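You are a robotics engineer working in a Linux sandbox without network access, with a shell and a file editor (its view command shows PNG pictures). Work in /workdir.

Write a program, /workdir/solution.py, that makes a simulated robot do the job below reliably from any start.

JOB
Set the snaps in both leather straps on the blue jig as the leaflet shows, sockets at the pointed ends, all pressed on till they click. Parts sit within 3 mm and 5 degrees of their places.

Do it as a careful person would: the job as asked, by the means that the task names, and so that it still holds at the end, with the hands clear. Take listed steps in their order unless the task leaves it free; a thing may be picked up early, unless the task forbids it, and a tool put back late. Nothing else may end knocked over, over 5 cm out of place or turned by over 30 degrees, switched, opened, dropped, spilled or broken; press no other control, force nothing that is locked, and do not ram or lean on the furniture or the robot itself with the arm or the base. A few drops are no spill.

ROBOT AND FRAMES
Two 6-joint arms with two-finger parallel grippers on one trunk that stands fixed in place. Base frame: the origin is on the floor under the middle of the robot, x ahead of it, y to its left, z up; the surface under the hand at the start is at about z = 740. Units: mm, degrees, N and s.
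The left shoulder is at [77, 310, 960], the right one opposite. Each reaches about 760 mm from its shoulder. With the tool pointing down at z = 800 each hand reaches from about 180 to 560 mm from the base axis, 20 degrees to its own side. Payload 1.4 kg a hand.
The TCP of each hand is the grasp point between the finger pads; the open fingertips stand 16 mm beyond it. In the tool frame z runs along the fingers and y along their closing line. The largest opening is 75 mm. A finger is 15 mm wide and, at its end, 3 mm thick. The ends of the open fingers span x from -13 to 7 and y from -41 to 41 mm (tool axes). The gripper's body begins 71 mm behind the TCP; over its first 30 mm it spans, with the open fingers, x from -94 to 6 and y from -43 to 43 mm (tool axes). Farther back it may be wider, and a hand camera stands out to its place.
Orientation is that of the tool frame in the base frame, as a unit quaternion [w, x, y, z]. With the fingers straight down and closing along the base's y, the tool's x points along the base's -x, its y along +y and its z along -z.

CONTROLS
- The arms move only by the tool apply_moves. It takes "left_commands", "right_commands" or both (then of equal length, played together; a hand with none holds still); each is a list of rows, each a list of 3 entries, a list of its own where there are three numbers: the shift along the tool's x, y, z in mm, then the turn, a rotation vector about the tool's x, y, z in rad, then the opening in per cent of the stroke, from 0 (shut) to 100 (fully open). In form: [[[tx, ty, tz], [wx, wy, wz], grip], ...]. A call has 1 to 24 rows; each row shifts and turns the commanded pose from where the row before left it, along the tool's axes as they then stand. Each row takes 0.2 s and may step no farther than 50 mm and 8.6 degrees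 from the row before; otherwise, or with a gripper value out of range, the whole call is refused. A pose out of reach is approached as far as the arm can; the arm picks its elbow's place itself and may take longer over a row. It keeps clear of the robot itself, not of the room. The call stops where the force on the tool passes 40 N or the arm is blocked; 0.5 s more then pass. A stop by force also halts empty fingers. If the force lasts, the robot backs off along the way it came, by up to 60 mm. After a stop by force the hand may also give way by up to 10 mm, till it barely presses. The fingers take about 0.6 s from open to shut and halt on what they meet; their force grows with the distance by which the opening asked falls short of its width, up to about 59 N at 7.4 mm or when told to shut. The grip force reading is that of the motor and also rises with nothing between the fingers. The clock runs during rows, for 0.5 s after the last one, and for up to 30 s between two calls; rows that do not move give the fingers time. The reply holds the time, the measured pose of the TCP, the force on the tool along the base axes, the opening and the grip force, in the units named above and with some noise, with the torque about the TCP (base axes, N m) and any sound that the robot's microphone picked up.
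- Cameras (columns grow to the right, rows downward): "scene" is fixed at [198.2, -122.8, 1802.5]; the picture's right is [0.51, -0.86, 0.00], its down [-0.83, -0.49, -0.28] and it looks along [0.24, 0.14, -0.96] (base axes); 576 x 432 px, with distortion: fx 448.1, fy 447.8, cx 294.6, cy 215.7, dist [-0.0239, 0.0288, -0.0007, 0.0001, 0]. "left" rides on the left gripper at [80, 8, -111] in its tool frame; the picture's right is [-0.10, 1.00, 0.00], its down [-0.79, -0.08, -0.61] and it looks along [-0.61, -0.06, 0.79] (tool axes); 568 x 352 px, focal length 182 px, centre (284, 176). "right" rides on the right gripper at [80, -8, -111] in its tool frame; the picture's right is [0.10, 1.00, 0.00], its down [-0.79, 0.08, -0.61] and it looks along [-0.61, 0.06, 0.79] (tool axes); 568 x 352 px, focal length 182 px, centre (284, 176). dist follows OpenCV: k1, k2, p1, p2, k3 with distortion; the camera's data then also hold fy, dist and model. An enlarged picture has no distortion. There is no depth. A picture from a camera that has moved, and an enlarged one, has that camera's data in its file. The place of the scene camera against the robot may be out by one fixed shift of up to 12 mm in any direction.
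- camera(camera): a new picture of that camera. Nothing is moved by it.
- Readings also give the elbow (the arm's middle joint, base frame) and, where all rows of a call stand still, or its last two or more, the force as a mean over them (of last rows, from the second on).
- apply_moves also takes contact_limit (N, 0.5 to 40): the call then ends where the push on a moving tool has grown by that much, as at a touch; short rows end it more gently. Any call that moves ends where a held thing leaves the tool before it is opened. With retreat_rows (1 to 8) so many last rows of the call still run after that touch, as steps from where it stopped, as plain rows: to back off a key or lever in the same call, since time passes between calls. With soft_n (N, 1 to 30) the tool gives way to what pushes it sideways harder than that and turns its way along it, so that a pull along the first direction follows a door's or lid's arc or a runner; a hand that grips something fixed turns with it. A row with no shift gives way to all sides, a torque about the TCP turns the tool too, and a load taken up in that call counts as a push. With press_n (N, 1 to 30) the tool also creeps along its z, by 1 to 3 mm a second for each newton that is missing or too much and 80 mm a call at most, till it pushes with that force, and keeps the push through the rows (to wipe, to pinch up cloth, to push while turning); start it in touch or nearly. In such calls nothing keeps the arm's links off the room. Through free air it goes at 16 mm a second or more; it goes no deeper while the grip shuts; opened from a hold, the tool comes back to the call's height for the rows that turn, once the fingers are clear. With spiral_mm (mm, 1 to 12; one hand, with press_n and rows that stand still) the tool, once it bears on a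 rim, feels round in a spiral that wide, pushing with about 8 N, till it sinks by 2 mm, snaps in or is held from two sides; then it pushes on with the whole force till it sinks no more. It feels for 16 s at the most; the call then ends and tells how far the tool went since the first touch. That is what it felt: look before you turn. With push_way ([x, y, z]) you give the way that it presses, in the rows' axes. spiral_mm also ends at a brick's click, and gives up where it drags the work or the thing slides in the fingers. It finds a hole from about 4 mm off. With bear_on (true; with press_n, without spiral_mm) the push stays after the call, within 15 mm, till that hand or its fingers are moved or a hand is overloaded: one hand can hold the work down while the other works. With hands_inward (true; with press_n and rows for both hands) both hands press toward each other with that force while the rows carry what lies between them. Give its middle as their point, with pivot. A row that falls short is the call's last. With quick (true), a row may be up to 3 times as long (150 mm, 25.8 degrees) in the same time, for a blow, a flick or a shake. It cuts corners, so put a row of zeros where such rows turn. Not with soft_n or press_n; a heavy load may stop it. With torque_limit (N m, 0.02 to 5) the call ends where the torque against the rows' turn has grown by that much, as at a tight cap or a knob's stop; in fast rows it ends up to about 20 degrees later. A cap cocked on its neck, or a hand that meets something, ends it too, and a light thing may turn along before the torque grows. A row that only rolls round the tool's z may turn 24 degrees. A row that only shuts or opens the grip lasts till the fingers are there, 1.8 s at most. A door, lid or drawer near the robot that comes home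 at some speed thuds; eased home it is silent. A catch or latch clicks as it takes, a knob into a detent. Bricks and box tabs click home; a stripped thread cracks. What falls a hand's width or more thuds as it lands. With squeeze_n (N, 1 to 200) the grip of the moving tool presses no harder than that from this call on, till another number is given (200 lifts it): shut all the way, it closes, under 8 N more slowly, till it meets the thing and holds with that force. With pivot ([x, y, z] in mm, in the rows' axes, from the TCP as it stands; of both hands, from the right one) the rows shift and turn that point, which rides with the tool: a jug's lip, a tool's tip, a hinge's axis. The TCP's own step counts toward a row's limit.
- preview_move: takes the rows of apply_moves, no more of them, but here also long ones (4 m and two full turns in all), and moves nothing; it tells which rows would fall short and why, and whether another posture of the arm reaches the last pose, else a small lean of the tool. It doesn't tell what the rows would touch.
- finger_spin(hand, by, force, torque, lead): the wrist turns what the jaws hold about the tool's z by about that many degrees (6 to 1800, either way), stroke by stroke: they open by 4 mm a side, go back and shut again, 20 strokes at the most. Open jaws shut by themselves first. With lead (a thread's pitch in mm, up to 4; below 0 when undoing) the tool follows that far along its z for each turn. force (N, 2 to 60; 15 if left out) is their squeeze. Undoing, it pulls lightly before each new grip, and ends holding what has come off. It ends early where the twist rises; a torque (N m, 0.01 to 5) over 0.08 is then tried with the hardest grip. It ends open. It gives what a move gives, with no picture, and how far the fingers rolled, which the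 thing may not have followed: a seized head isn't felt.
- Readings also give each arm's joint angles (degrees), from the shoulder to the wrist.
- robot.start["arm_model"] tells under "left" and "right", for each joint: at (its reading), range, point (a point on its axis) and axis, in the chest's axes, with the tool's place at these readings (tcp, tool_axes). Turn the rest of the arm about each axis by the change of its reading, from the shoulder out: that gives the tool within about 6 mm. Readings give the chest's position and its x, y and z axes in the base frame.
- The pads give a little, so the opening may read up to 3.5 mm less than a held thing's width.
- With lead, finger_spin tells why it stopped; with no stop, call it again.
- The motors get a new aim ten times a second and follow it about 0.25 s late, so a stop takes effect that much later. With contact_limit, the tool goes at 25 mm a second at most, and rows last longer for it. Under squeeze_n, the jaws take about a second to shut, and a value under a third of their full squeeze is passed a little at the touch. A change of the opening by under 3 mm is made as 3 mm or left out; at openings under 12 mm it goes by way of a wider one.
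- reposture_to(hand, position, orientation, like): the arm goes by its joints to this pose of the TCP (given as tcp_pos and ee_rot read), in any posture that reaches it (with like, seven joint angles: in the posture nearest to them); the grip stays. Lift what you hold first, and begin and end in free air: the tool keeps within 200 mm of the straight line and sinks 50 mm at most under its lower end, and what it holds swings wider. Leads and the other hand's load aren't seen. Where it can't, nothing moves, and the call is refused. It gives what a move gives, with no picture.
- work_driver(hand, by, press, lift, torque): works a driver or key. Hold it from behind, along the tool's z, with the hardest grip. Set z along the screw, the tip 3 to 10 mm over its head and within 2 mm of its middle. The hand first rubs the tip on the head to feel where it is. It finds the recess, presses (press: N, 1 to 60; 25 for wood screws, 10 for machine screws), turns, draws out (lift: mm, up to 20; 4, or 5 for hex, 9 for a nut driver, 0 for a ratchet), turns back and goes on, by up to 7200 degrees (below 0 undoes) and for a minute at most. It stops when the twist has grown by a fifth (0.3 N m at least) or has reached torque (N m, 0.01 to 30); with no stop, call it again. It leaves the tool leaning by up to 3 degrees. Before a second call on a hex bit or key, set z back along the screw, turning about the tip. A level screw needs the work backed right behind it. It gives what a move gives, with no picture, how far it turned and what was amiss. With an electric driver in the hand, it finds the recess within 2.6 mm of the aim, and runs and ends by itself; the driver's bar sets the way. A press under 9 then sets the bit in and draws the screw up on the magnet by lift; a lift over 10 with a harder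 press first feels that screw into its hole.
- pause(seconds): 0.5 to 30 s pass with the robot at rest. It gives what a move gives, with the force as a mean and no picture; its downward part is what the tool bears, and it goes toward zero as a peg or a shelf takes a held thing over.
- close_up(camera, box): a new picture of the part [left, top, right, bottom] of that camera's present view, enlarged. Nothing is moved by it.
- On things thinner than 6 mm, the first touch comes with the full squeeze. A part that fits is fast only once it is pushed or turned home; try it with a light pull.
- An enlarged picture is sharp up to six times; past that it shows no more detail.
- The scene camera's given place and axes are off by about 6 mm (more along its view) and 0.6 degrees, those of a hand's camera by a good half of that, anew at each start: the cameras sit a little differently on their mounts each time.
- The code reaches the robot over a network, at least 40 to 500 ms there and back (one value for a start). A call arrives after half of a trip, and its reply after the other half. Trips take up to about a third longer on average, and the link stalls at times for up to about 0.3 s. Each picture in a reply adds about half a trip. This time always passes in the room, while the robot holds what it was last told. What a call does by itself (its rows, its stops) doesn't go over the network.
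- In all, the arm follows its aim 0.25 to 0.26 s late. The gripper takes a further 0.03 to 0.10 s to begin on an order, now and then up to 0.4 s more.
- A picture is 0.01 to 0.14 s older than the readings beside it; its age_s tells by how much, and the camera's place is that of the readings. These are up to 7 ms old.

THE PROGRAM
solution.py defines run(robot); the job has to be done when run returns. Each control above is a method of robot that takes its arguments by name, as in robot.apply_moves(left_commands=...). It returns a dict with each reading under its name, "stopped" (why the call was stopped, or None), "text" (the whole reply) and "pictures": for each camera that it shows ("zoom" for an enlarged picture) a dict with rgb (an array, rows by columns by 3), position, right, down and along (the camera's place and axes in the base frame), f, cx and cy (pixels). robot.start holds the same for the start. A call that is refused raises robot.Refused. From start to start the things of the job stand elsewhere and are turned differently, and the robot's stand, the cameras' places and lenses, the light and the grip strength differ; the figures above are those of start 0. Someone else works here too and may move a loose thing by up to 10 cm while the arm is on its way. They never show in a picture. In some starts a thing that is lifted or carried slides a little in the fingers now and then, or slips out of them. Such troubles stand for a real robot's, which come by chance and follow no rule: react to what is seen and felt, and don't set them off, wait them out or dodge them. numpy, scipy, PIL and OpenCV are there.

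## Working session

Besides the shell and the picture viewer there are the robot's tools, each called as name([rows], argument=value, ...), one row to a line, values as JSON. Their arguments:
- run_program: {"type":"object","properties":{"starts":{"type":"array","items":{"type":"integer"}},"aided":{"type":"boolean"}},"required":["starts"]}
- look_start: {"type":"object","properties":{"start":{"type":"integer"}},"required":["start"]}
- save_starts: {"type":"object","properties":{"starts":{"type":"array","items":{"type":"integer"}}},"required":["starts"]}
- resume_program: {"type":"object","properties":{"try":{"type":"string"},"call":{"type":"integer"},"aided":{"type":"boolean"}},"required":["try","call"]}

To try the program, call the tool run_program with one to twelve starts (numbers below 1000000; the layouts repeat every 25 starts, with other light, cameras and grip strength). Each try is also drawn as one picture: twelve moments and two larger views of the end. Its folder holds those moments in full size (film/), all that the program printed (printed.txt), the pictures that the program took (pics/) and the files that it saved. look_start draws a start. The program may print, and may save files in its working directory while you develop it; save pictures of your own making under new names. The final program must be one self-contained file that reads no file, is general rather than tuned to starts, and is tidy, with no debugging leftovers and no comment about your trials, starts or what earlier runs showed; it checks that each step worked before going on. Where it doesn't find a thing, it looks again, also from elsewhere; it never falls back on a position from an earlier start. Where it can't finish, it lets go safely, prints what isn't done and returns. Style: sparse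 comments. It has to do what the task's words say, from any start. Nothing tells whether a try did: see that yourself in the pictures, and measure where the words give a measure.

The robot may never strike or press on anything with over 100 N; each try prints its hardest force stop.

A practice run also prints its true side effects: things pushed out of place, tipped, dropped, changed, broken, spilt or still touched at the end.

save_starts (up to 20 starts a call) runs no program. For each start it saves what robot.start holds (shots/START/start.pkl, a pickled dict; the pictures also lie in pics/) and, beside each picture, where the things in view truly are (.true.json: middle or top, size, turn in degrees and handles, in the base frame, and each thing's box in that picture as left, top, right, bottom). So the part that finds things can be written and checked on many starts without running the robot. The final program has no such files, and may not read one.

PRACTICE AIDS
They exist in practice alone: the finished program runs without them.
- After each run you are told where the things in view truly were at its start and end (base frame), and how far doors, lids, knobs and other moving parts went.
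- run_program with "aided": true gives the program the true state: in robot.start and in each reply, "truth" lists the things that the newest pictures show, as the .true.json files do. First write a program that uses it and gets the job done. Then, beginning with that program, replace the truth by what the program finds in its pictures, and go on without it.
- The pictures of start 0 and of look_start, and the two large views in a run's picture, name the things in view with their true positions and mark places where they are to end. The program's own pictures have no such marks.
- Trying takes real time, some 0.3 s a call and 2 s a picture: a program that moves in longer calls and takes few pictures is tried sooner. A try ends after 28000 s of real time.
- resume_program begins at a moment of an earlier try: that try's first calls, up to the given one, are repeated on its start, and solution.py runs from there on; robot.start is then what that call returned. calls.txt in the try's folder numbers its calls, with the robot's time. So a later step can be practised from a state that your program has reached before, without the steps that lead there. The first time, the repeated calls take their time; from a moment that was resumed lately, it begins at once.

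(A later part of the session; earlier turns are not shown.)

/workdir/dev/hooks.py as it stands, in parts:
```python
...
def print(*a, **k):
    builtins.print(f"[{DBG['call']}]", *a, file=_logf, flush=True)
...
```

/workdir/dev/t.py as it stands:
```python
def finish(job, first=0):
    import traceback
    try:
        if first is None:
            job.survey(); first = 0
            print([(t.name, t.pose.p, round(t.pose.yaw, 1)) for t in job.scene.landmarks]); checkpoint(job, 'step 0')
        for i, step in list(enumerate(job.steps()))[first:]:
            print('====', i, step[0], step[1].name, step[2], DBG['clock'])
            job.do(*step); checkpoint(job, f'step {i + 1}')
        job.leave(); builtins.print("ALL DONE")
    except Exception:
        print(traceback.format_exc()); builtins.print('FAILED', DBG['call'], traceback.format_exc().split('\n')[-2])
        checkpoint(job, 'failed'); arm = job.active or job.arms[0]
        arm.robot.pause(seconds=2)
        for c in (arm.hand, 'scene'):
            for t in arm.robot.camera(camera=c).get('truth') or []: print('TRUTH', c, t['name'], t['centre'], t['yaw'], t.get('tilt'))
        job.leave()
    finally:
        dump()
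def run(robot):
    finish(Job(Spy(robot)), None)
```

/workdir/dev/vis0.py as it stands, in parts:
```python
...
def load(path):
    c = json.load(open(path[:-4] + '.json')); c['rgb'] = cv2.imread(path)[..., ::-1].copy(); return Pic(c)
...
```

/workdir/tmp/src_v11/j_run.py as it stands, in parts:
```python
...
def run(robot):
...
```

View /workdir/runs/045_start22/film.png

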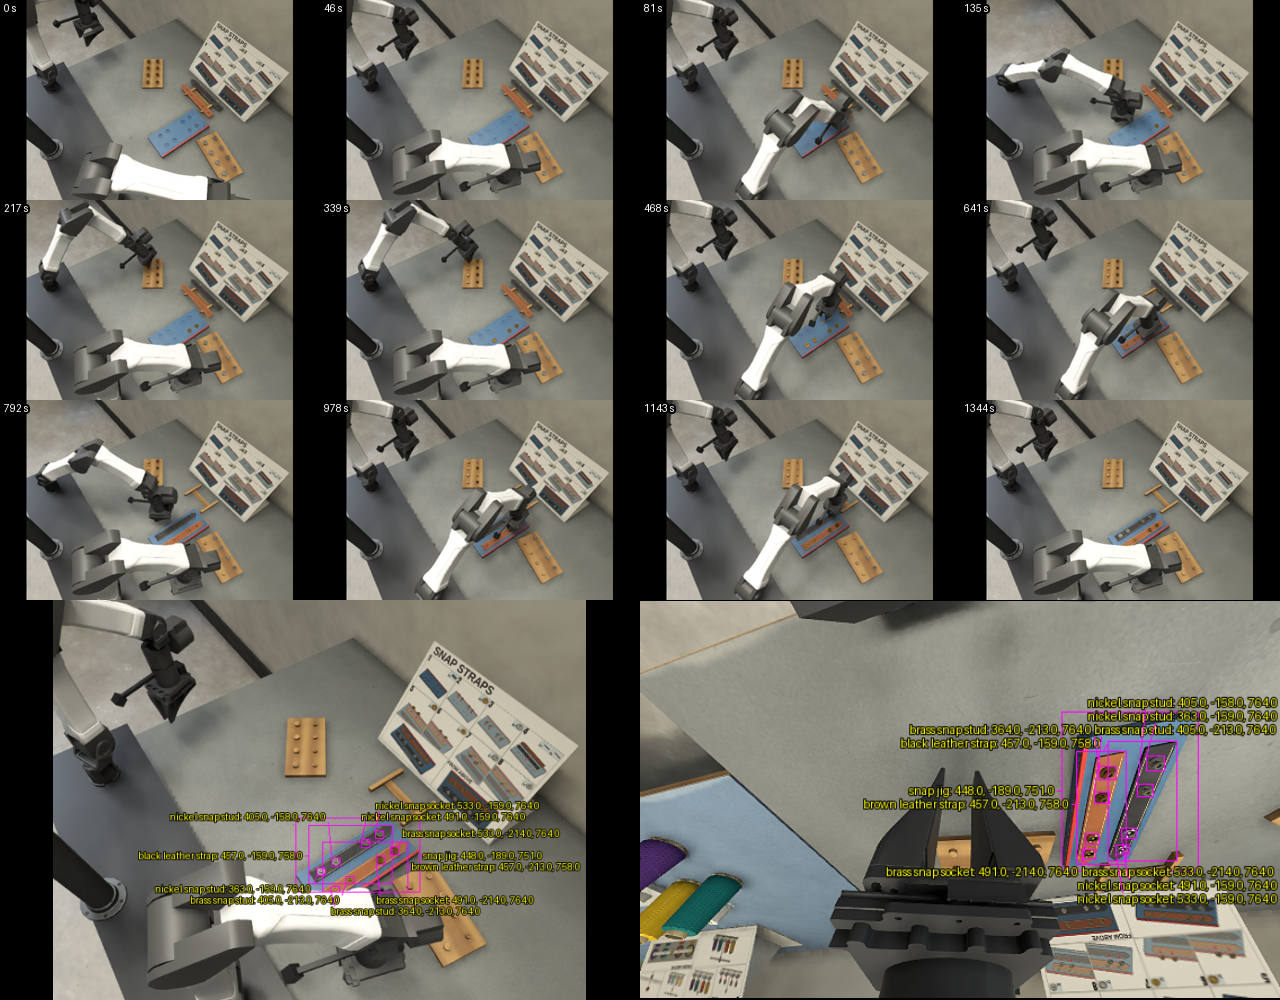

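run_program(starts=[402,405,410,416,417], aided=false)

```text
start 402: the program ran to its end; ended at 1167 s after 726 calls; force stops 0; side effects: none; picture: runs/046_start402/film.png
truly, at the start (base frame, mm): snap jig middle [419.0, 74.0, 751.0], turned -172.0 degrees; brass snap cap middle [523.0, 391.0, 767.0], turned -120.0 degrees; brass snap cap middle [498.0, 348.0, 767.0], turned -120.0 degrees; brass snap cap middle [473.0, 304.0, 767.0], turned -120.0 degrees; brass snap cap middle [449.0, 261.0, 767.0], turned -120.0 degrees; brown leather strap middle [605.0, 11.0, 756.0], turned -90.0 degrees; nickel snap cap middle [385.0, -195.0, 767.0], turned -61.0 degrees; nickel snap cap middle [409.0, -239.0, 767.0], turned -61.0 degrees; nickel snap cap middle [433.0, -283.0, 767.0], turned -61.0 degrees; nickel snap cap middle [457.0, -327.0, 767.0], turned -61.0 degrees; black leather strap middle [669.0, 11.0, 756.0], turned -90.0 degrees; brass snap socket middle [519.0, 279.0, 763.0], turned -120.0 degrees; brass snap socket middle [568.0, 365.0, 763.0], turned -120.0 degrees; brass snap stud middle [494.0, 235.0, 764.0], turned -120.0 degrees; brass snap stud middle [543.0, 322.0, 764.0], turned -120.0 degrees; nickel snap socket middle [479.0, -258.0, 763.0], turned -61.0 degrees
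truly, at the end (base frame, mm): snap jig middle [419.0, 74.0, 751.0], turned -172.0 degrees; brown leather strap middle [432.0, 51.0, 758.0], turned -172.0 degrees; nickel snap cap middle [458.0, 110.0, 759.0], turned -36.0 degrees; nickel snap cap middle [373.0, 98.0, 759.0], turned -7.0 degrees; nickel snap cap middle [331.0, 92.0, 759.0], turned -7.0 degrees; black leather strap middle [424.0, 104.0, 758.0], turned -172.0 degrees; brass snap socket middle [507.0, 62.0, 764.0], turned -136.0 degrees; brass snap socket middle [466.0, 56.0, 764.0], turned -157.0 degrees; brass snap stud middle [381.0, 44.0, 764.0], turned -150.0 degrees; brass snap stud middle [339.0, 38.0, 764.0], turned -156.0 degrees; nickel snap socket middle [458.0, 110.0, 764.0], turned -22.0 degrees; nickel snap socket middle [500.0, 115.0, 764.0], turned -44.0 degrees; nickel snap stud middle [331.0, 92.0, 764.0], turned -12.0 degrees; nickel snap stud middle [373.0, 98.0, 764.0], turned -16.0 degrees; nickel parts board middle [443.0, -248.0, 752.0], turned -61.0 degrees; brass parts board middle [508.0, 313.0, 752.0], turned -120.0 degrees

start 405: the program ran to its end; ended at 1581 s after 863 calls; force stops 0; side effects: none; picture: runs/046_start405/film.png
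truly, at the start (base frame, mm): snap jig middle [511.0, -50.0, 751.0], turned -90.0 degrees; brass snap cap middle [495.0, 361.0, 767.0], turned -104.0 degrees; brass snap cap middle [483.0, 312.0, 767.0], turned -104.0 degrees; brass snap cap middle [472.0, 264.0, 767.0], turned -104.0 degrees; brass snap cap middle [460.0, 215.0, 767.0], turned -104.0 degrees; brown leather strap middle [619.0, 13.0, 756.0], turned -94.0 degrees; nickel snap cap middle [466.0, -271.0, 767.0], turned -119.0 degrees; nickel snap cap middle [441.0, -315.0, 767.0], turned -119.0 degrees; nickel snap cap middle [417.0, -358.0, 767.0], turned -119.0 degrees; nickel snap cap middle [392.0, -402.0, 767.0], turned -119.0 degrees; black leather strap middle [683.0, 9.0, 756.0], turned -94.0 degrees; brass snap socket middle [522.0, 251.0, 763.0], turned -104.0 degrees; brass snap socket middle [546.0, 349.0, 763.0], turned -104.0 degrees; brass snap stud middle [510.0, 203.0, 764.0], turned -104.0 degrees; brass snap stud middle [534.0, 300.0, 764.0], turned -104.0 degrees; nickel snap socket middle [462.0, -384.0, 763.0], turned -119.0 degrees
truly, at the end (base frame, mm): snap jig middle [511.0, -50.0, 751.0], turned -90.0 degrees; brass snap cap middle [536.0, -6.0, 759.0], turned -135.0 degrees; brown leather strap middle [535.0, -41.0, 758.0], turned -90.0 degrees; nickel snap cap middle [481.0, -94.0, 759.0], turned -78.0 degrees; nickel snap cap middle [481.0, -136.0, 759.0], turned -78.0 degrees; black leather strap middle [481.0, -41.0, 758.0], turned -91.0 degrees; brass snap socket middle [535.0, 35.0, 764.0], turned -127.0 degrees; brass snap socket middle [536.0, -6.0, 764.0], turned -145.0 degrees; brass snap stud middle [535.0, -93.0, 764.0], turned -132.0 degrees; brass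 snap stud middle [536.0, -136.0, 764.0], turned -156.0 degrees; nickel snap socket middle [482.0, -7.0, 764.0], turned -78.0 degrees; nickel snap socket middle [481.0, 36.0, 764.0], turned -72.0 degrees; nickel snap stud middle [481.0, -136.0, 764.0], turned -77.0 degrees; nickel snap stud middle [481.0, -94.0, 764.0], turned -86.0 degrees; nickel parts board middle [452.0, -349.0, 752.0], turned -119.0 degrees; brass parts board middle [503.0, 283.0, 752.0], turned -104.0 degrees

start 410: the program ran to its end; ended at 1366 s after 771 calls; force stops 0; side effects: none; picture: runs/046_start410/film.png
truly, at the start (base frame, mm): snap jig middle [448.0, -85.0, 751.0], turned 179.0 degrees; brass snap cap middle [507.0, 249.0, 767.0], turned -64.0 degrees; brass snap cap middle [529.0, 204.0, 767.0], turned -64.0 degrees; brass snap cap middle [551.0, 159.0, 767.0], turned -64.0 degrees; brass snap cap middle [573.0, 115.0, 767.0], turned -64.0 degrees; brown leather strap middle [626.0, -96.0, 756.0], turned -90.0 degrees; nickel snap cap middle [500.0, -287.0, 767.0], turned -115.0 degrees; nickel snap cap middle [479.0, -333.0, 767.0], turned -115.0 degrees; nickel snap cap middle [458.0, -378.0, 767.0], turned -115.0 degrees; nickel snap cap middle [437.0, -423.0, 767.0], turned -115.0 degrees; black leather strap middle [690.0, -96.0, 756.0], turned -90.0 degrees; brass snap socket middle [598.0, 182.0, 763.0], turned -64.0 degrees; brass snap socket middle [554.0, 272.0, 763.0], turned -64.0 degrees; brass snap stud middle [620.0, 137.0, 764.0], turned -64.0 degrees; brass snap stud middle [576.0, 227.0, 764.0], turned -64.0 degrees; nickel snap socket middle [505.0, -400.0, 763.0], turned -115.0 degrees
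truly, at the end (base frame, mm): snap jig middle [448.0, -85.0, 751.0], turned 179.0 degrees; brown leather strap middle [457.0, -110.0, 758.0], turned 179.0 degrees; nickel snap cap middle [533.0, -56.0, 759.0], turned -91.0 degrees; nickel snap cap middle [492.0, -55.0, 759.0], turned -83.0 degrees; nickel snap cap middle [406.0, -54.0, 759.0], turned -76.0 degrees; nickel snap cap middle [363.0, -54.0, 759.0], turned -60.0 degrees; black leather strap middle [458.0, -55.0, 758.0], turned 179.0 degrees; brass snap socket middle [533.0, -111.0, 764.0], turned -94.0 degrees; brass snap socket middle [491.0, -111.0, 764.0], turned -109.0 degrees; brass snap stud middle [405.0, -108.0, 764.0], turned -99.0 degrees; brass snap stud middle [363.0, -108.0, 764.0], turned -107.0 degrees; nickel snap socket middle [492.0, -55.0, 764.0], turned -81.0 degrees; nickel snap socket middle [533.0, -56.0, 764.0], turned -84.0 degrees; nickel snap stud middle [363.0, -54.0, 764.0], turned -59.0 degrees; nickel snap stud middle [406.0, -54.0, 764.0], turned -77.0 degrees; nickel parts board middle [492.0, -366.0, 752.0], turned -115.0 degrees

start 416: the program ran to its end; ended at 1235 s after 800 calls; force stops 0; side effects: none; picture: runs/046_start416/film.png
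truly, at the start (base frame, mm): snap jig middle [499.0, -37.0, 751.0], turned 7.0 degrees; brass snap cap middle [515.0, 310.0, 767.0], turned -79.0 degrees; brass snap cap middle [524.0, 261.0, 767.0], turned -79.0 degrees; brass snap cap middle [534.0, 212.0, 767.0], turned -79.0 degrees; brass snap cap middle [543.0, 163.0, 767.0], turned -79.0 degrees; brown leather strap middle [676.0, 4.0, 756.0], turned -90.0 degrees; nickel snap cap middle [499.0, -176.0, 767.0], turned -115.0 degrees; nickel snap cap middle [478.0, -222.0, 767.0], turned -115.0 degrees; nickel snap cap middle [457.0, -267.0, 767.0], turned -115.0 degrees; nickel snap cap middle [435.0, -312.0, 767.0], turned -115.0 degrees; black leather strap middle [740.0, 4.0, 756.0], turned -90.0 degrees; brass snap socket middle [585.0, 222.0, 763.0], turned -79.0 degrees; brass snap socket middle [566.0, 320.0, 763.0], turned -79.0 degrees; brass snap stud middle [594.0, 172.0, 764.0], turned -79.0 degrees; brass snap stud middle [575.0, 271.0, 764.0], turned -79.0 degrees; nickel snap socket middle [504.0, -289.0, 763.0], turned -115.0 degrees
truly, at the end (base frame, mm): snap jig middle [499.0, -37.0, 751.0], turned 7.0 degrees; brass snap cap middle [453.0, -19.0, 759.0], turned -115.0 degrees; brown leather strap middle [487.0, -15.0, 758.0], turned 7.0 degrees; nickel snap cap middle [460.0, -73.0, 759.0], turned -100.0 degrees; nickel snap cap middle [545.0, -61.0, 759.0], turned -103.0 degrees; nickel snap cap middle [587.0, -55.0, 759.0], turned -99.0 degrees; black leather strap middle [494.0, -68.0, 758.0], turned 7.0 degrees; brass snap socket middle [412.0, -25.0, 764.0], turned -113.0 degrees; brass snap socket middle [453.0, -19.0, 764.0], turned -119.0 degrees; brass snap stud middle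 [539.0, -8.0, 764.0], turned -100.0 degrees; brass snap stud middle [581.0, -3.0, 764.0], turned -100.0 degrees; nickel snap socket middle [460.0, -73.0, 764.0], turned -83.0 degrees; nickel snap socket middle [418.0, -78.0, 764.0], turned -94.0 degrees; nickel snap stud middle [587.0, -55.0, 764.0], turned -86.0 degrees; nickel snap stud middle [545.0, -61.0, 764.0], turned -91.0 degrees; nickel parts board middle [490.0, -255.0, 752.0], turned -115.0 degrees

start 417: the program ran to its end; ended at 1015 s after 739 calls; force stops 0; side effects: none; picture: runs/046_start417/film.png
truly, at the start (base frame, mm): snap jig middle [416.0, 37.0, 751.0], turned 21.0 degrees; brass snap cap middle [461.0, 346.0, 767.0], turned -98.0 degrees; brass snap cap middle [454.0, 297.0, 767.0], turned -98.0 degrees; brass snap cap middle [447.0, 247.0, 767.0], turned -98.0 degrees; brass snap cap middle [440.0, 198.0, 767.0], turned -98.0 degrees; brown leather strap middle [619.0, 54.0, 756.0], turned -100.0 degrees; nickel snap cap middle [434.0, -179.0, 767.0], turned -94.0 degrees; nickel snap cap middle [430.0, -229.0, 767.0], turned -94.0 degrees; nickel snap cap middle [427.0, -279.0, 767.0], turned -94.0 degrees; nickel snap cap middle [423.0, -329.0, 767.0], turned -94.0 degrees; black leather strap middle [682.0, 43.0, 756.0], turned -100.0 degrees; brass snap socket middle [499.0, 240.0, 763.0], turned -98.0 degrees; brass snap socket middle [513.0, 339.0, 763.0], turned -98.0 degrees; brass snap stud middle [492.0, 190.0, 764.0], turned -98.0 degrees; brass snap stud middle [506.0, 289.0, 764.0], turned -98.0 degrees; nickel snap socket middle [478.0, -283.0, 763.0], turned -94.0 degrees
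truly, at the end (base frame, mm): snap jig middle [416.0, 37.0, 751.0], turned 21.0 degrees; brass snap cap middle [368.0, 43.0, 759.0], turned -136.0 degrees; brown leather strap middle [399.0, 56.0, 758.0], turned 21.0 degrees; nickel snap cap middle [387.0, -7.0, 759.0], turned -56.0 degrees; nickel snap cap middle [467.0, 25.0, 759.0], turned -56.0 degrees; black leather strap middle [419.0, 5.0, 758.0], turned 22.0 degrees; brass snap socket middle [328.0, 28.0, 764.0], turned -135.0 degrees; brass snap socket middle [368.0, 43.0, 764.0], turned -143.0 degrees; brass snap stud middle [448.0, 75.0, 764.0], turned -113.0 degrees; brass snap stud middle [487.0, 90.0, 764.0], turned -123.0 degrees; nickel snap socket middle [387.0, -7.0, 764.0], turned -55.0 degrees; nickel snap socket middle [348.0, -22.0, 764.0], turned -68.0 degrees; nickel snap stud middle [507.0, 40.0, 764.0], turned -53.0 degrees; nickel snap stud middle [467.0, 25.0, 764.0], turned -71.0 degrees; nickel parts board middle [454.0, -256.0, 752.0], turned -94.0 degrees; brass parts board middle [476.0, 268.0, 752.0], turned -98.0 degrees
```

```bash
cd /workdir && cat > tmp/measure.py <<'E'
import numpy as np
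# jig x,y,yaw ; brown x,y,yaw ; black x,y,yaw ; brass sockets, brass studs, nickel sockets, nickel studs
D={20:((456,-55,-69),(476,-38,-68),(425,-57,-69),[(448,33),(463,-6)],[(494,-86),(510,-126)],[(413,-25),(397,14)],[(459,-144),(444,-106)]),
21:((474,-100,-1),(466,-76,-1),(466,-130,-1),[(389,-75),(431,-76)],[(518,-76),(560,-78)],[(431,-130),(389,-129)],[(559,-131),(517,-130)]),
22:((448,-189,180),(457,-213,180),(457,-159,180),[(533,-214),(491,-214)],[(405,-213),(364,-213)],[(491,-159),(533,-159)],[(363,-159),(405,-158)]),
23:((427,-136,-5),(421,-111,-5),(416,-165,-5),[(345,-104),(387,-108)],[(473,-116),(515,-121)],[(382,-162),(340,-159)],[(510,-174),(467,-170)]),
24:((449,-51,89),(425,-59,89),(479,-60,89),[(423,-136),(425,-94)],[(426,-8),(428,34)],[(478,-95),(477,-137)],[(482,34),(480,-8)]),
402:((419,74,-172),(432,51,-172),(424,104,-172),[(507,62),(466,56)],[(381,44),(339,38)],[(458,110),(500,115)],[(331,92),(373,98)]),
405:((511,-50,-90),(535,-41,-90),(481,-41,-91),[(535,35),(536,-6)],[(535,-93),(536,-136)],[(482,-7),(481,36)],[(481,-136),(481,-94)]),
410:((448,-85,179),(457,-110,179),(458,-55,179),[(533,-111),(491,-111)],[(405,-108),(363,-108)],[(492,-55),(533,-56)],[(363,-54),(406,-54)]),
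416:((499,-37,7),(487,-15,7),(494,-68,7),[(412,-25),(453,-19)],[(539,-8),(581,-3)],[(460,-73),(418,-78)],[(587,-55),(545,-61)]),
417:((416,37,21),(399,56,21),(419,5,22),[(328,28),(368,43)],[(448,75),(487,90)],[(387,-7),(348,-22)],[(507,40),(467,25)])}
for s,(j,br,bl,*tops) in D.items():
    a=np.radians(j[2]);R=np.array([[np.cos(a),-np.sin(a)],[np.sin(a),np.cos(a)]]);loc=lambda p:(np.array(p[:2])-j[:2])@R
    e=[min(np.linalg.norm(loc(p)-(x,y)) for x in xs) for ps,xs,y in zip(tops,[(-85,-43),(43,85)]*2,(24,24,-30,-30)) for p in ps]
    print(s,'tops worst %.1f mm'%max(e),'straps',[round(float(np.linalg.norm(loc(p)-(-8.75,y))),1) for p,y in((br,24),(bl,-30))],'deg',br[2]-j[2],bl[2]-j[2])
E
python3 tmp/measure.py; cat runs/046_*/printed.txt; cmp solution.py runs/046_start402/solution.py && cmp solution.py runs/045_start20/solution.py && echo same; ls runs/046_start405/pics | head -8; cat "runs/046_start405/pics/$(ls runs/046_start405/pics | grep json | sed -n 8p)"; cat dev/replay.py | head -40
```

```text
20 tops worst 1.2 mm straps [0.8, 0.6] deg 1 0
21 tops worst 1.0 mm straps [0.4, 1.3] deg 0 0
22 tops worst 1.0 mm straps [0.3, 0.2] deg 0 0
23 tops worst 1.9 mm straps [0.7, 0.4] deg 0 0
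24 tops worst 1.6 mm straps [0.4, 0.3] deg 0 0
402 tops worst 1.3 mm straps [1.1, 1.1] deg 0 0
405 tops worst 1.4 mm straps [0.2, 0.3] deg 0 -1
410 tops worst 1.3 mm straps [1.1, 0.7] deg 0 0
416 tops worst 1.5 mm straps [0.8, 0.2] deg 0 0
417 tops worst 1.2 mm straps [0.4, 1.0] deg 0 1
same
000_left.json
000_left.png
000_right.json
000_right.png
000_scene.json
000_scene.png
006_zoom.json
006_zoom.png
{"position": [209.5, 263.7, 1049.1], "right": [0.2901, 0.9561, 0.0413], "down": [0.4073, -0.1624, 0.8987], "along": [0.866, -0.2438, -0.4366], "f": 181.5, "cx": 284.0, "cy": 176.0, "age_s": 0.035}import sys,os; sys.path.insert(0,'/workdir/dev')
exec(open('/workdir/dev/lib.py').read())
os.makedirs('/workdir/tmp/rp',exist_ok=True); os.system('rm -rf /workdir/tmp/rp/dbg'); os.chdir('/workdir/tmp/rp')
exec(open('/workdir/dev/hooks.py').read()); exec(open('/workdir/dev/t.py').read())
class End(BaseException): pass
class Fake:
    Refused=Exception
    def __init__(s,run,until=10**9):
        s.run='/workdir/runs/'+run; s.D=pickle.load(open(s.run+'/log.pkl','rb')); s.start=s.D['start']; s.until=until
    def __getattr__(s,name):
        def f(**k):
            n=DBG['call']+1
            if n>s.until or n not in s.D['replies']: raise End()
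            was,_,r=s.D['replies'][n]
            if was!=name: builtins.print('DIVERGED at',n,was,name); raise End()
            for p in r.get('pictures',{}).values():
                if name in ('camera','close_up'): p['rgb']=cv2.imread(picfile(s.run,n))[...,::-1].copy()
            return r
        return f
def replay(run,ck,step,until):
    fake=Fake(run,until); job=restore(f'{fake.run}/ck_{ck}.pkl',fake) if ck else Job(Spy(fake))
    try: finish(job,step)
    except End: pass
    return job
def truth(run,call):
    return {(t['name'],i):(t['centre'],t['yaw'],t.get('tilt')) for i,t in enumerate(pickle.load(open('/workdir/runs/'+run+'/log.pkl','rb'))['replies'][call][2].get('truth') or [])}
```

View /workdir/runs/046_start405/film.png

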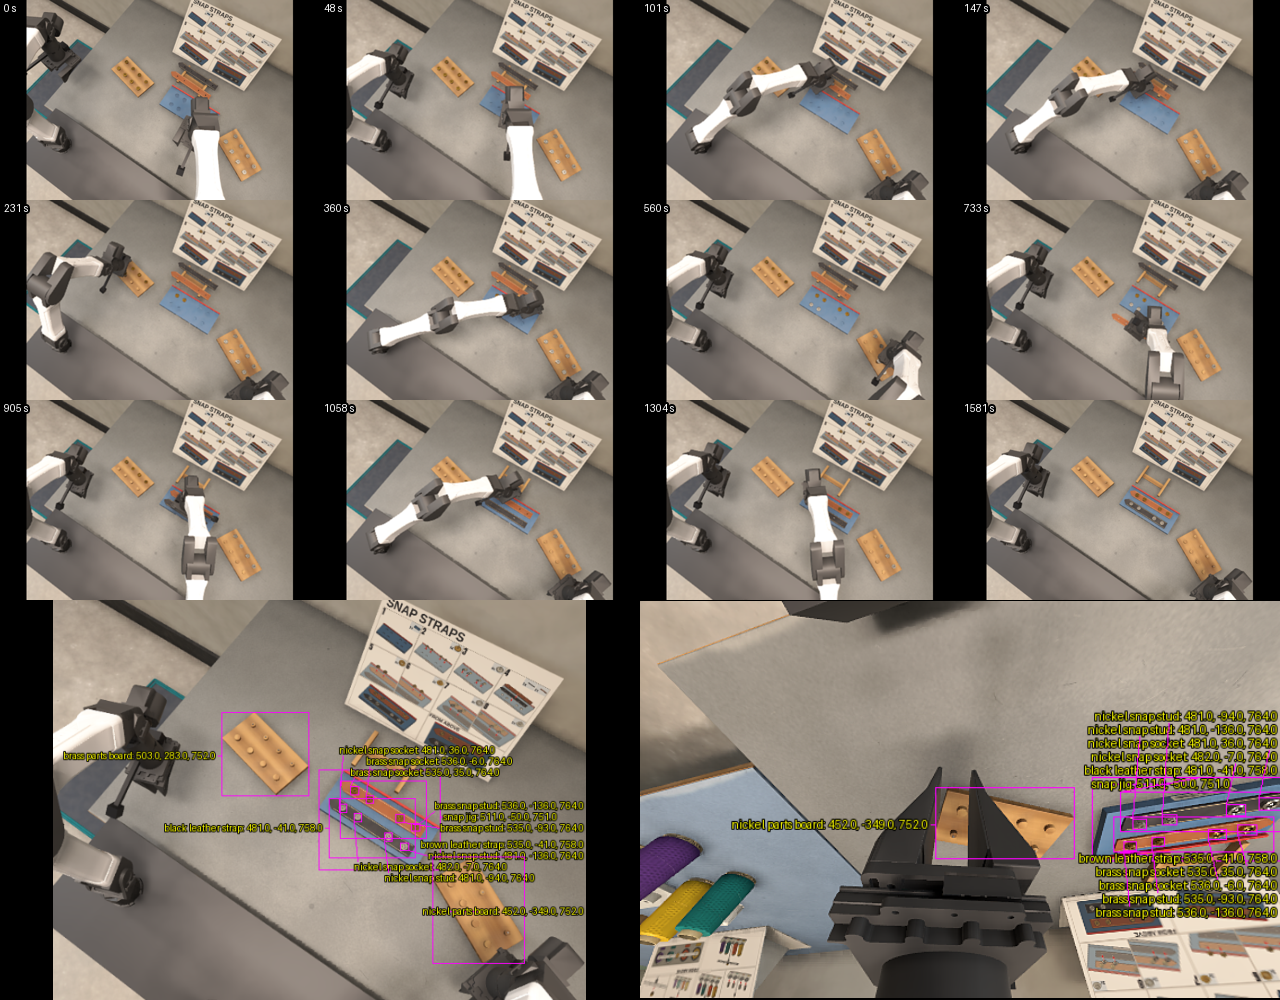

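```bash
cd /workdir && python3 - <<'E'
import glob,json,os
for r in sorted(glob.glob('runs/045_*')+glob.glob('runs/046_*')):
    f0=[json.load(open(f'{r}/pics/000_{h}.json'))['f'] for h in('left','right')]
    Z=[(int(os.path.basename(p).split('_')[0]),json.load(open(p))) for p in glob.glob(r+'/pics/*_zoom.json')]
    Z.sort(key=lambda z:z[0])
    import collections
    c=collections.Counter(round(z['f'],1) for _,z in Z)
    two=[(n,z['f']) for n,z in Z if any(abs(z['f']/f-2)<.004 for f in f0)]
    print(r,f0,len(Z),'first',[(n,z['f']) for n,z in Z[:7]],'| x2:',two)
E
```

```text
runs/045_start20 [181.5, 181.5] 144 first [(6, 726.0), (8, 726.0), (11, 726.0), (13, 726.0), (23, 363.0), (28, 363.0), (34, 943.2)] | x2: [(23, 363.0), (28, 363.0)]
runs/045_start21 [181.5, 181.5] 116 first [(6, 726.0), (8, 726.0), (11, 726.0), (14, 726.0), (24, 363.0), (29, 363.0), (34, 932.1)] | x2: [(24, 363.0), (29, 363.0)]
runs/045_start22 [181.5, 181.5] 153 first [(6, 726.0), (8, 726.0), (11, 726.0), (14, 726.0), (17, 726.0), (19, 726.0), (23, 726.0)] | x2: [(41, 363.0), (46, 363.0), (130, 363.0), (597, 363.0), (671, 363.0)]
runs/045_start23 [181.5, 181.5] 150 first [(6, 726.0), (8, 726.0), (11, 726.0), (13, 726.0), (23, 363.0), (28, 363.0), (34, 951.0)] | x2: [(23, 363.0), (28, 363.0), (172, 363.0)]
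runs/045_start24 [181.5, 181.5] 126 first [(6, 726.0), (8, 726.0), (11, 726.0), (14, 726.0), (24, 363.0), (29, 363.0), (35, 895.7)] | x2: [(24, 363.0), (29, 363.0)]
runs/046_start402 [181.5, 181.5] 113 first [(6, 726.0), (8, 726.0), (11, 726.0), (14, 726.0), (24, 363.0), (29, 363.0), (35, 917.9)] | x2: [(24, 363.0), (29, 363.0)]
runs/046_start405 [181.5, 181.5] 128 first [(6, 726.0), (8, 726.0), (12, 726.0), (14, 726.0), (46, 363.0), (51, 363.0), (59, 908.3)] | x2: [(46, 363.0), (51, 363.0)]
runs/046_start410 [181.5, 181.5] 123 first [(6, 726.0), (8, 726.0), (12, 726.0), (14, 726.0), (24, 363.0), (29, 363.0), (36, 882.4)] | x2: [(24, 363.0), (29, 363.0)]
runs/046_start416 [181.5, 181.5] 119 first [(6, 726.0), (8, 726.0), (11, 726.0), (13, 726.0), (23, 363.0), (28, 363.0), (37, 947.9)] | x2: [(23, 363.0), (28, 363.0)]
runs/046_start417 [181.5, 181.5] 117 first [(6, 726.0), (8, 726.0), (11, 726.0), (13, 726.0), (23, 363.0), (28, 363.0), (34, 959.0)] | x2: [(23, 363.0), (28, 363.0)]
```

```bash
cd /workdir && python3 - <<'E'
import glob,os,cv2,numpy as np,json
def row(run,call,back=6,fwd=1):
    P=sorted((int(os.path.basename(p).split('_')[0]),p) for p in glob.glob(f'runs/{run}/pics/*.png'))
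    i=[n for n,_ in P].index(call)
    out=[]
    for n,p in P[i-back:i+fwd+1]:
        im=cv2.resize(cv2.imread(p),(400,248)); j=json.load(open(p[:-3]+'json'))
        cv2.putText(im,f'{run[-7:]} {os.path.basename(p)[:-4]}',(3,16),0,.55,(0,255,255),2)
        print(run,os.path.basename(p),j['position'])
        out.append(im)
    return np.vstack([np.hstack(out[:4]),np.hstack(out[4:])])
cv2.imwrite('tmp/a.png',np.vstack([row('045_start22',130),row('045_start23',172)]))
cv2.imwrite('tmp/b.png',np.vstack([row('045_start22',597),row('045_start22',671)]))
E
sed -n 150,175p runs/045_start23/calls.txt
```

```text
045_start22 106_zoom.png [420.1, 218.2, 888.0]
045_start22 110_left.png [420.6, 218.2, 875.4]
045_start22 112_left.png [421.1, 217.9, 876.9]
045_start22 113_zoom.png [421.1, 217.9, 876.9]
045_start22 119_left.png [340.7, 0.8, 913.6]
045_start22 129_right.png [300.5, -148.0, 966.9]
045_start22 130_zoom.png [301.1, -147.9, 967.0]
045_start22 131_zoom.png [301.0, -147.7, 966.9]
045_start23 156_left.png [383.4, 227.7, 862.5]
045_start23 157_zoom.png [383.4, 227.9, 862.4]
045_start23 161_left.png [386.5, 228.8, 836.7]
045_start23 162_zoom.png [386.5, 228.8, 836.7]
045_start23 165_left.png [387.4, 228.2, 822.6]
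045_start23 171_left.png [400.8, 224.2, 984.4]
045_start23 172_zoom.png [400.8, 224.2, 984.4]
045_start23 173_zoom.png [401.2, 224.3, 985.5]
045_start22 577_left.png [455.7, 195.7, 859.4]
045_start22 580_left.png [455.1, 195.9, 860.6]
045_start22 582_left.png [455.1, 196.0, 860.6]
045_start22 583_zoom.png [455.1, 196.0, 860.6]
045_start22 587_left.png [333.6, 11.8, 894.2]
045_start22 596_right.png [299.7, -146.8, 965.5]
045_start22 597_zoom.png [299.9, -145.6, 966.1]
045_start22 598_zoom.png [299.9, -145.7, 966.1]
045_start22 652_left.png [494.4, 263.4, 841.9]
045_start22 655_left.png [492.9, 263.1, 843.4]
045_start22 657_left.png [492.9, 263.6, 843.5]
045_start22 658_zoom.png [492.9, 263.6, 843.5]
045_start22 662_left.png [331.3, 19.4, 877.8]
045_start22 670_right.png [303.1, -150.0, 962.0]
045_start22 671_zoom.png [303.0, -149.8, 962.0]
045_start22 672_zoom.png [303.0, -149.8, 962.0]
150 183.6 s close_up
151 187.6 s apply_moves
152 187.6 s camera
153 187.8 s close_up
154 190.7 s apply_moves
155 190.8 s close_up
156 191.0 s close_up
157 193.5 s apply_moves
158 195.5 s apply_moves
159 195.6 s close_up
160 197.7 s apply_moves
161 199.7 s apply_moves
162 199.8 s close_up
163 201.8 s apply_moves
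164 201.9 s close_up
165 205.0 s apply_moves
166 207.2 s apply_moves
167 210.2 s apply_moves
168 210.3 s camera
169 213.4 s apply_moves
170 213.5 s camera
171 213.7 s close_up
172 215.9 s apply_moves
173 217.9 s apply_moves
174 219.9 s apply_moves
175 220.0 s camera
```

View /workdir/tmp/a.png

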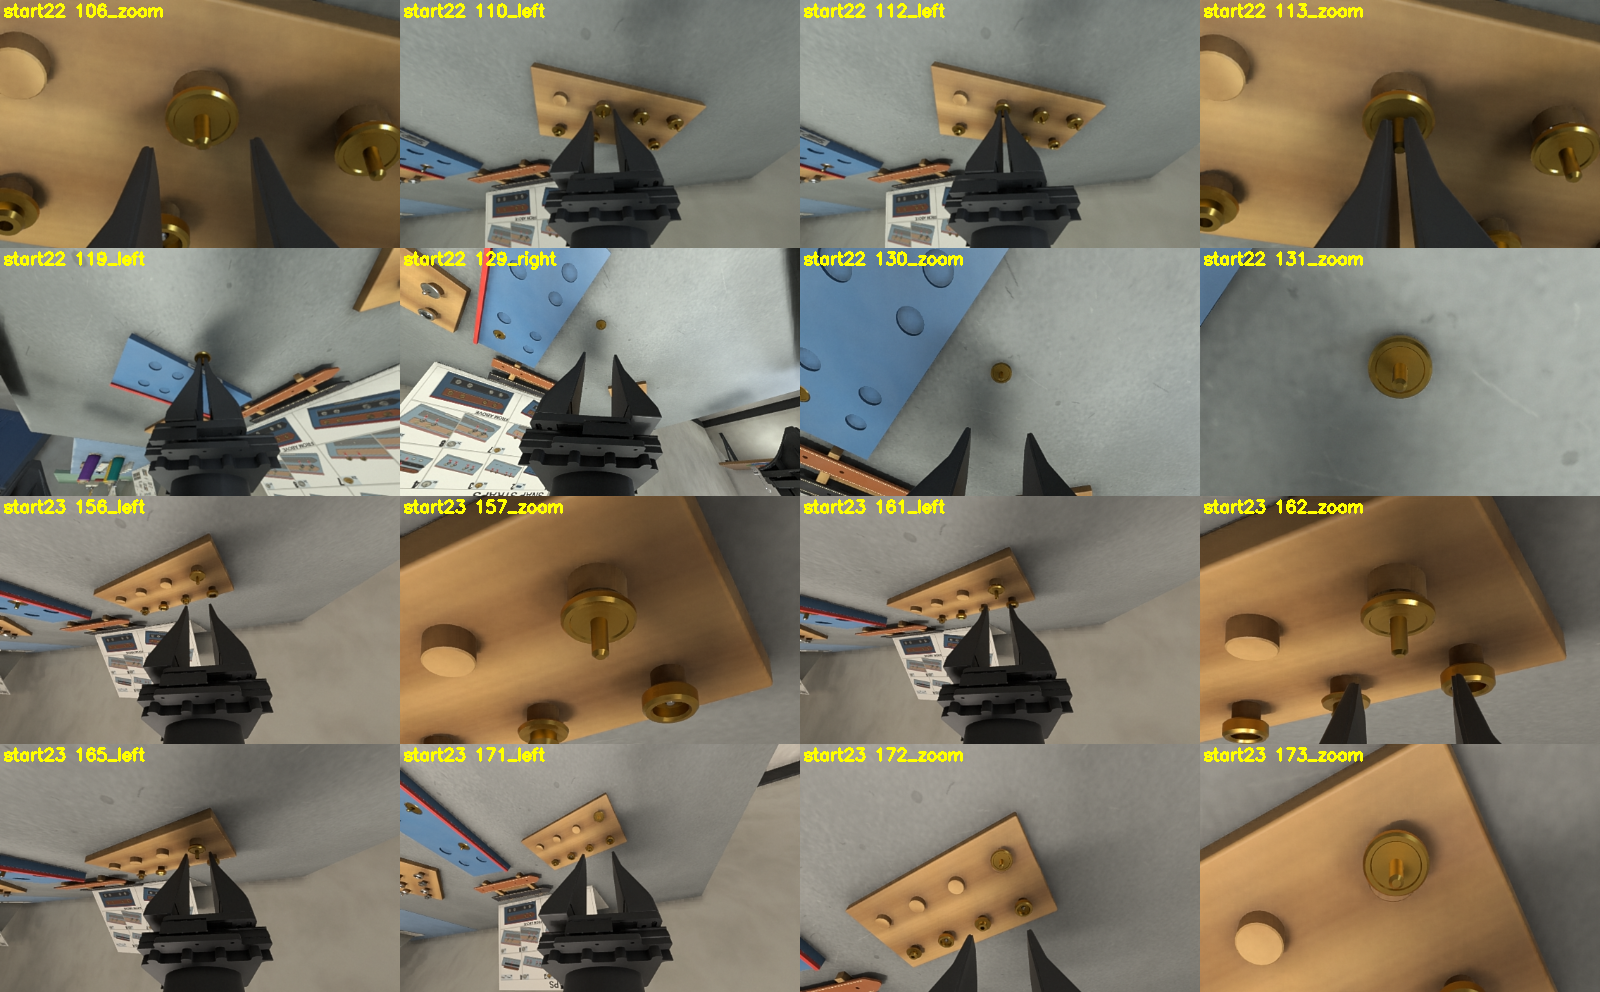

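View /workdir/tmp/b.png

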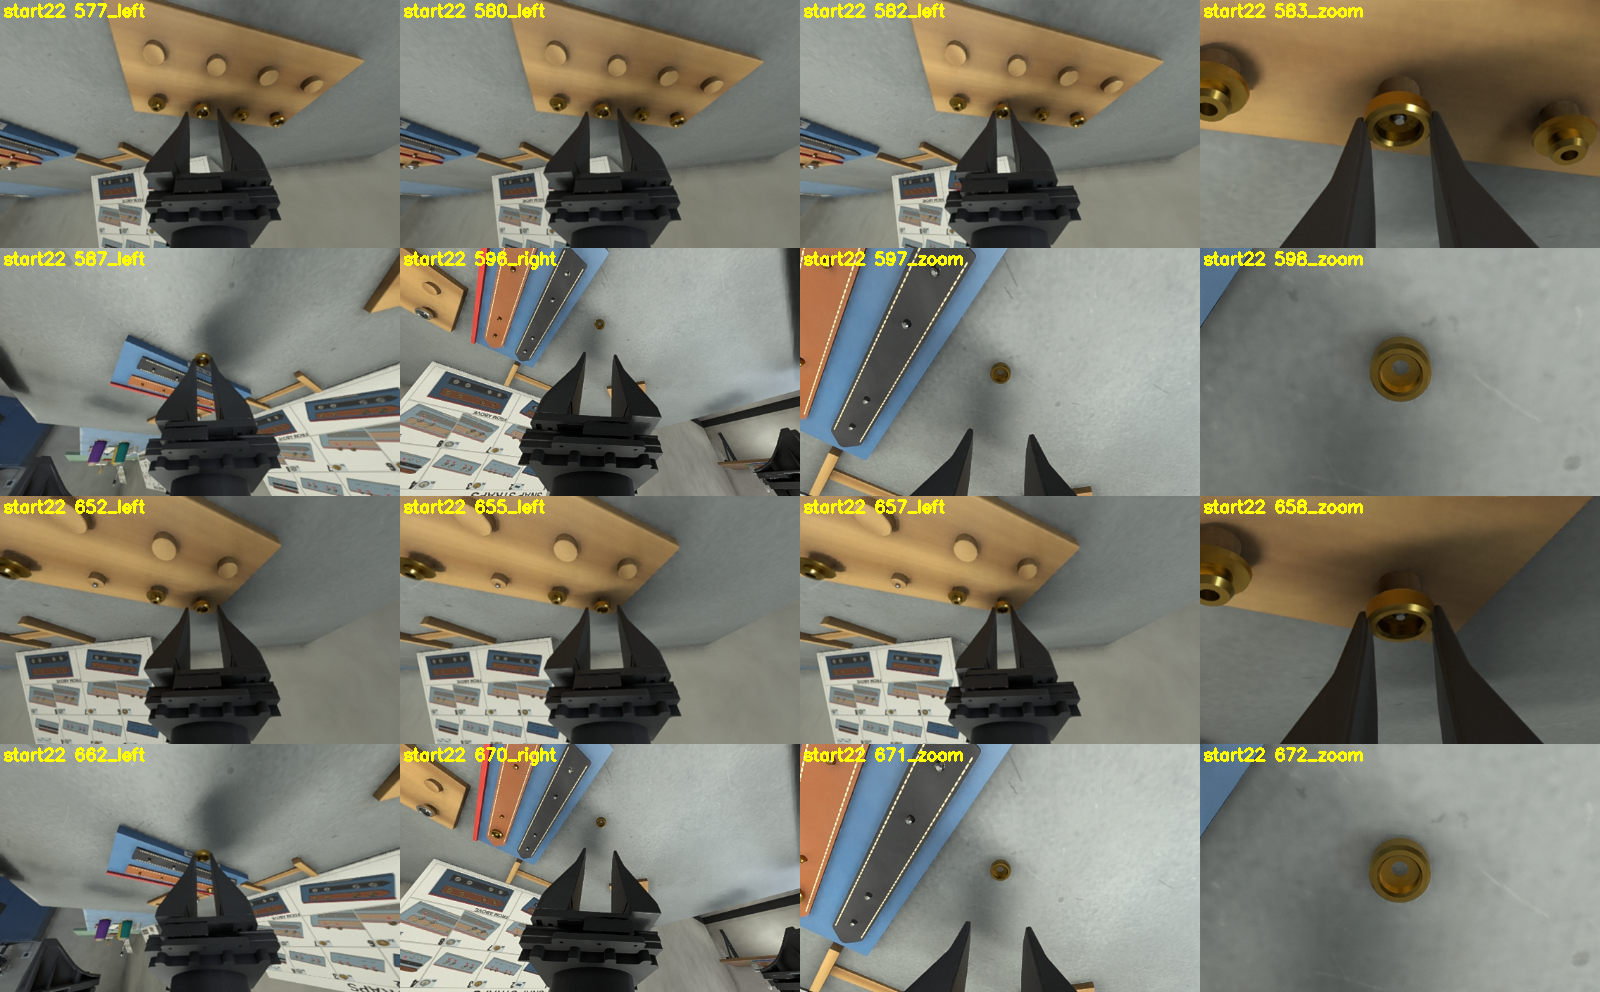

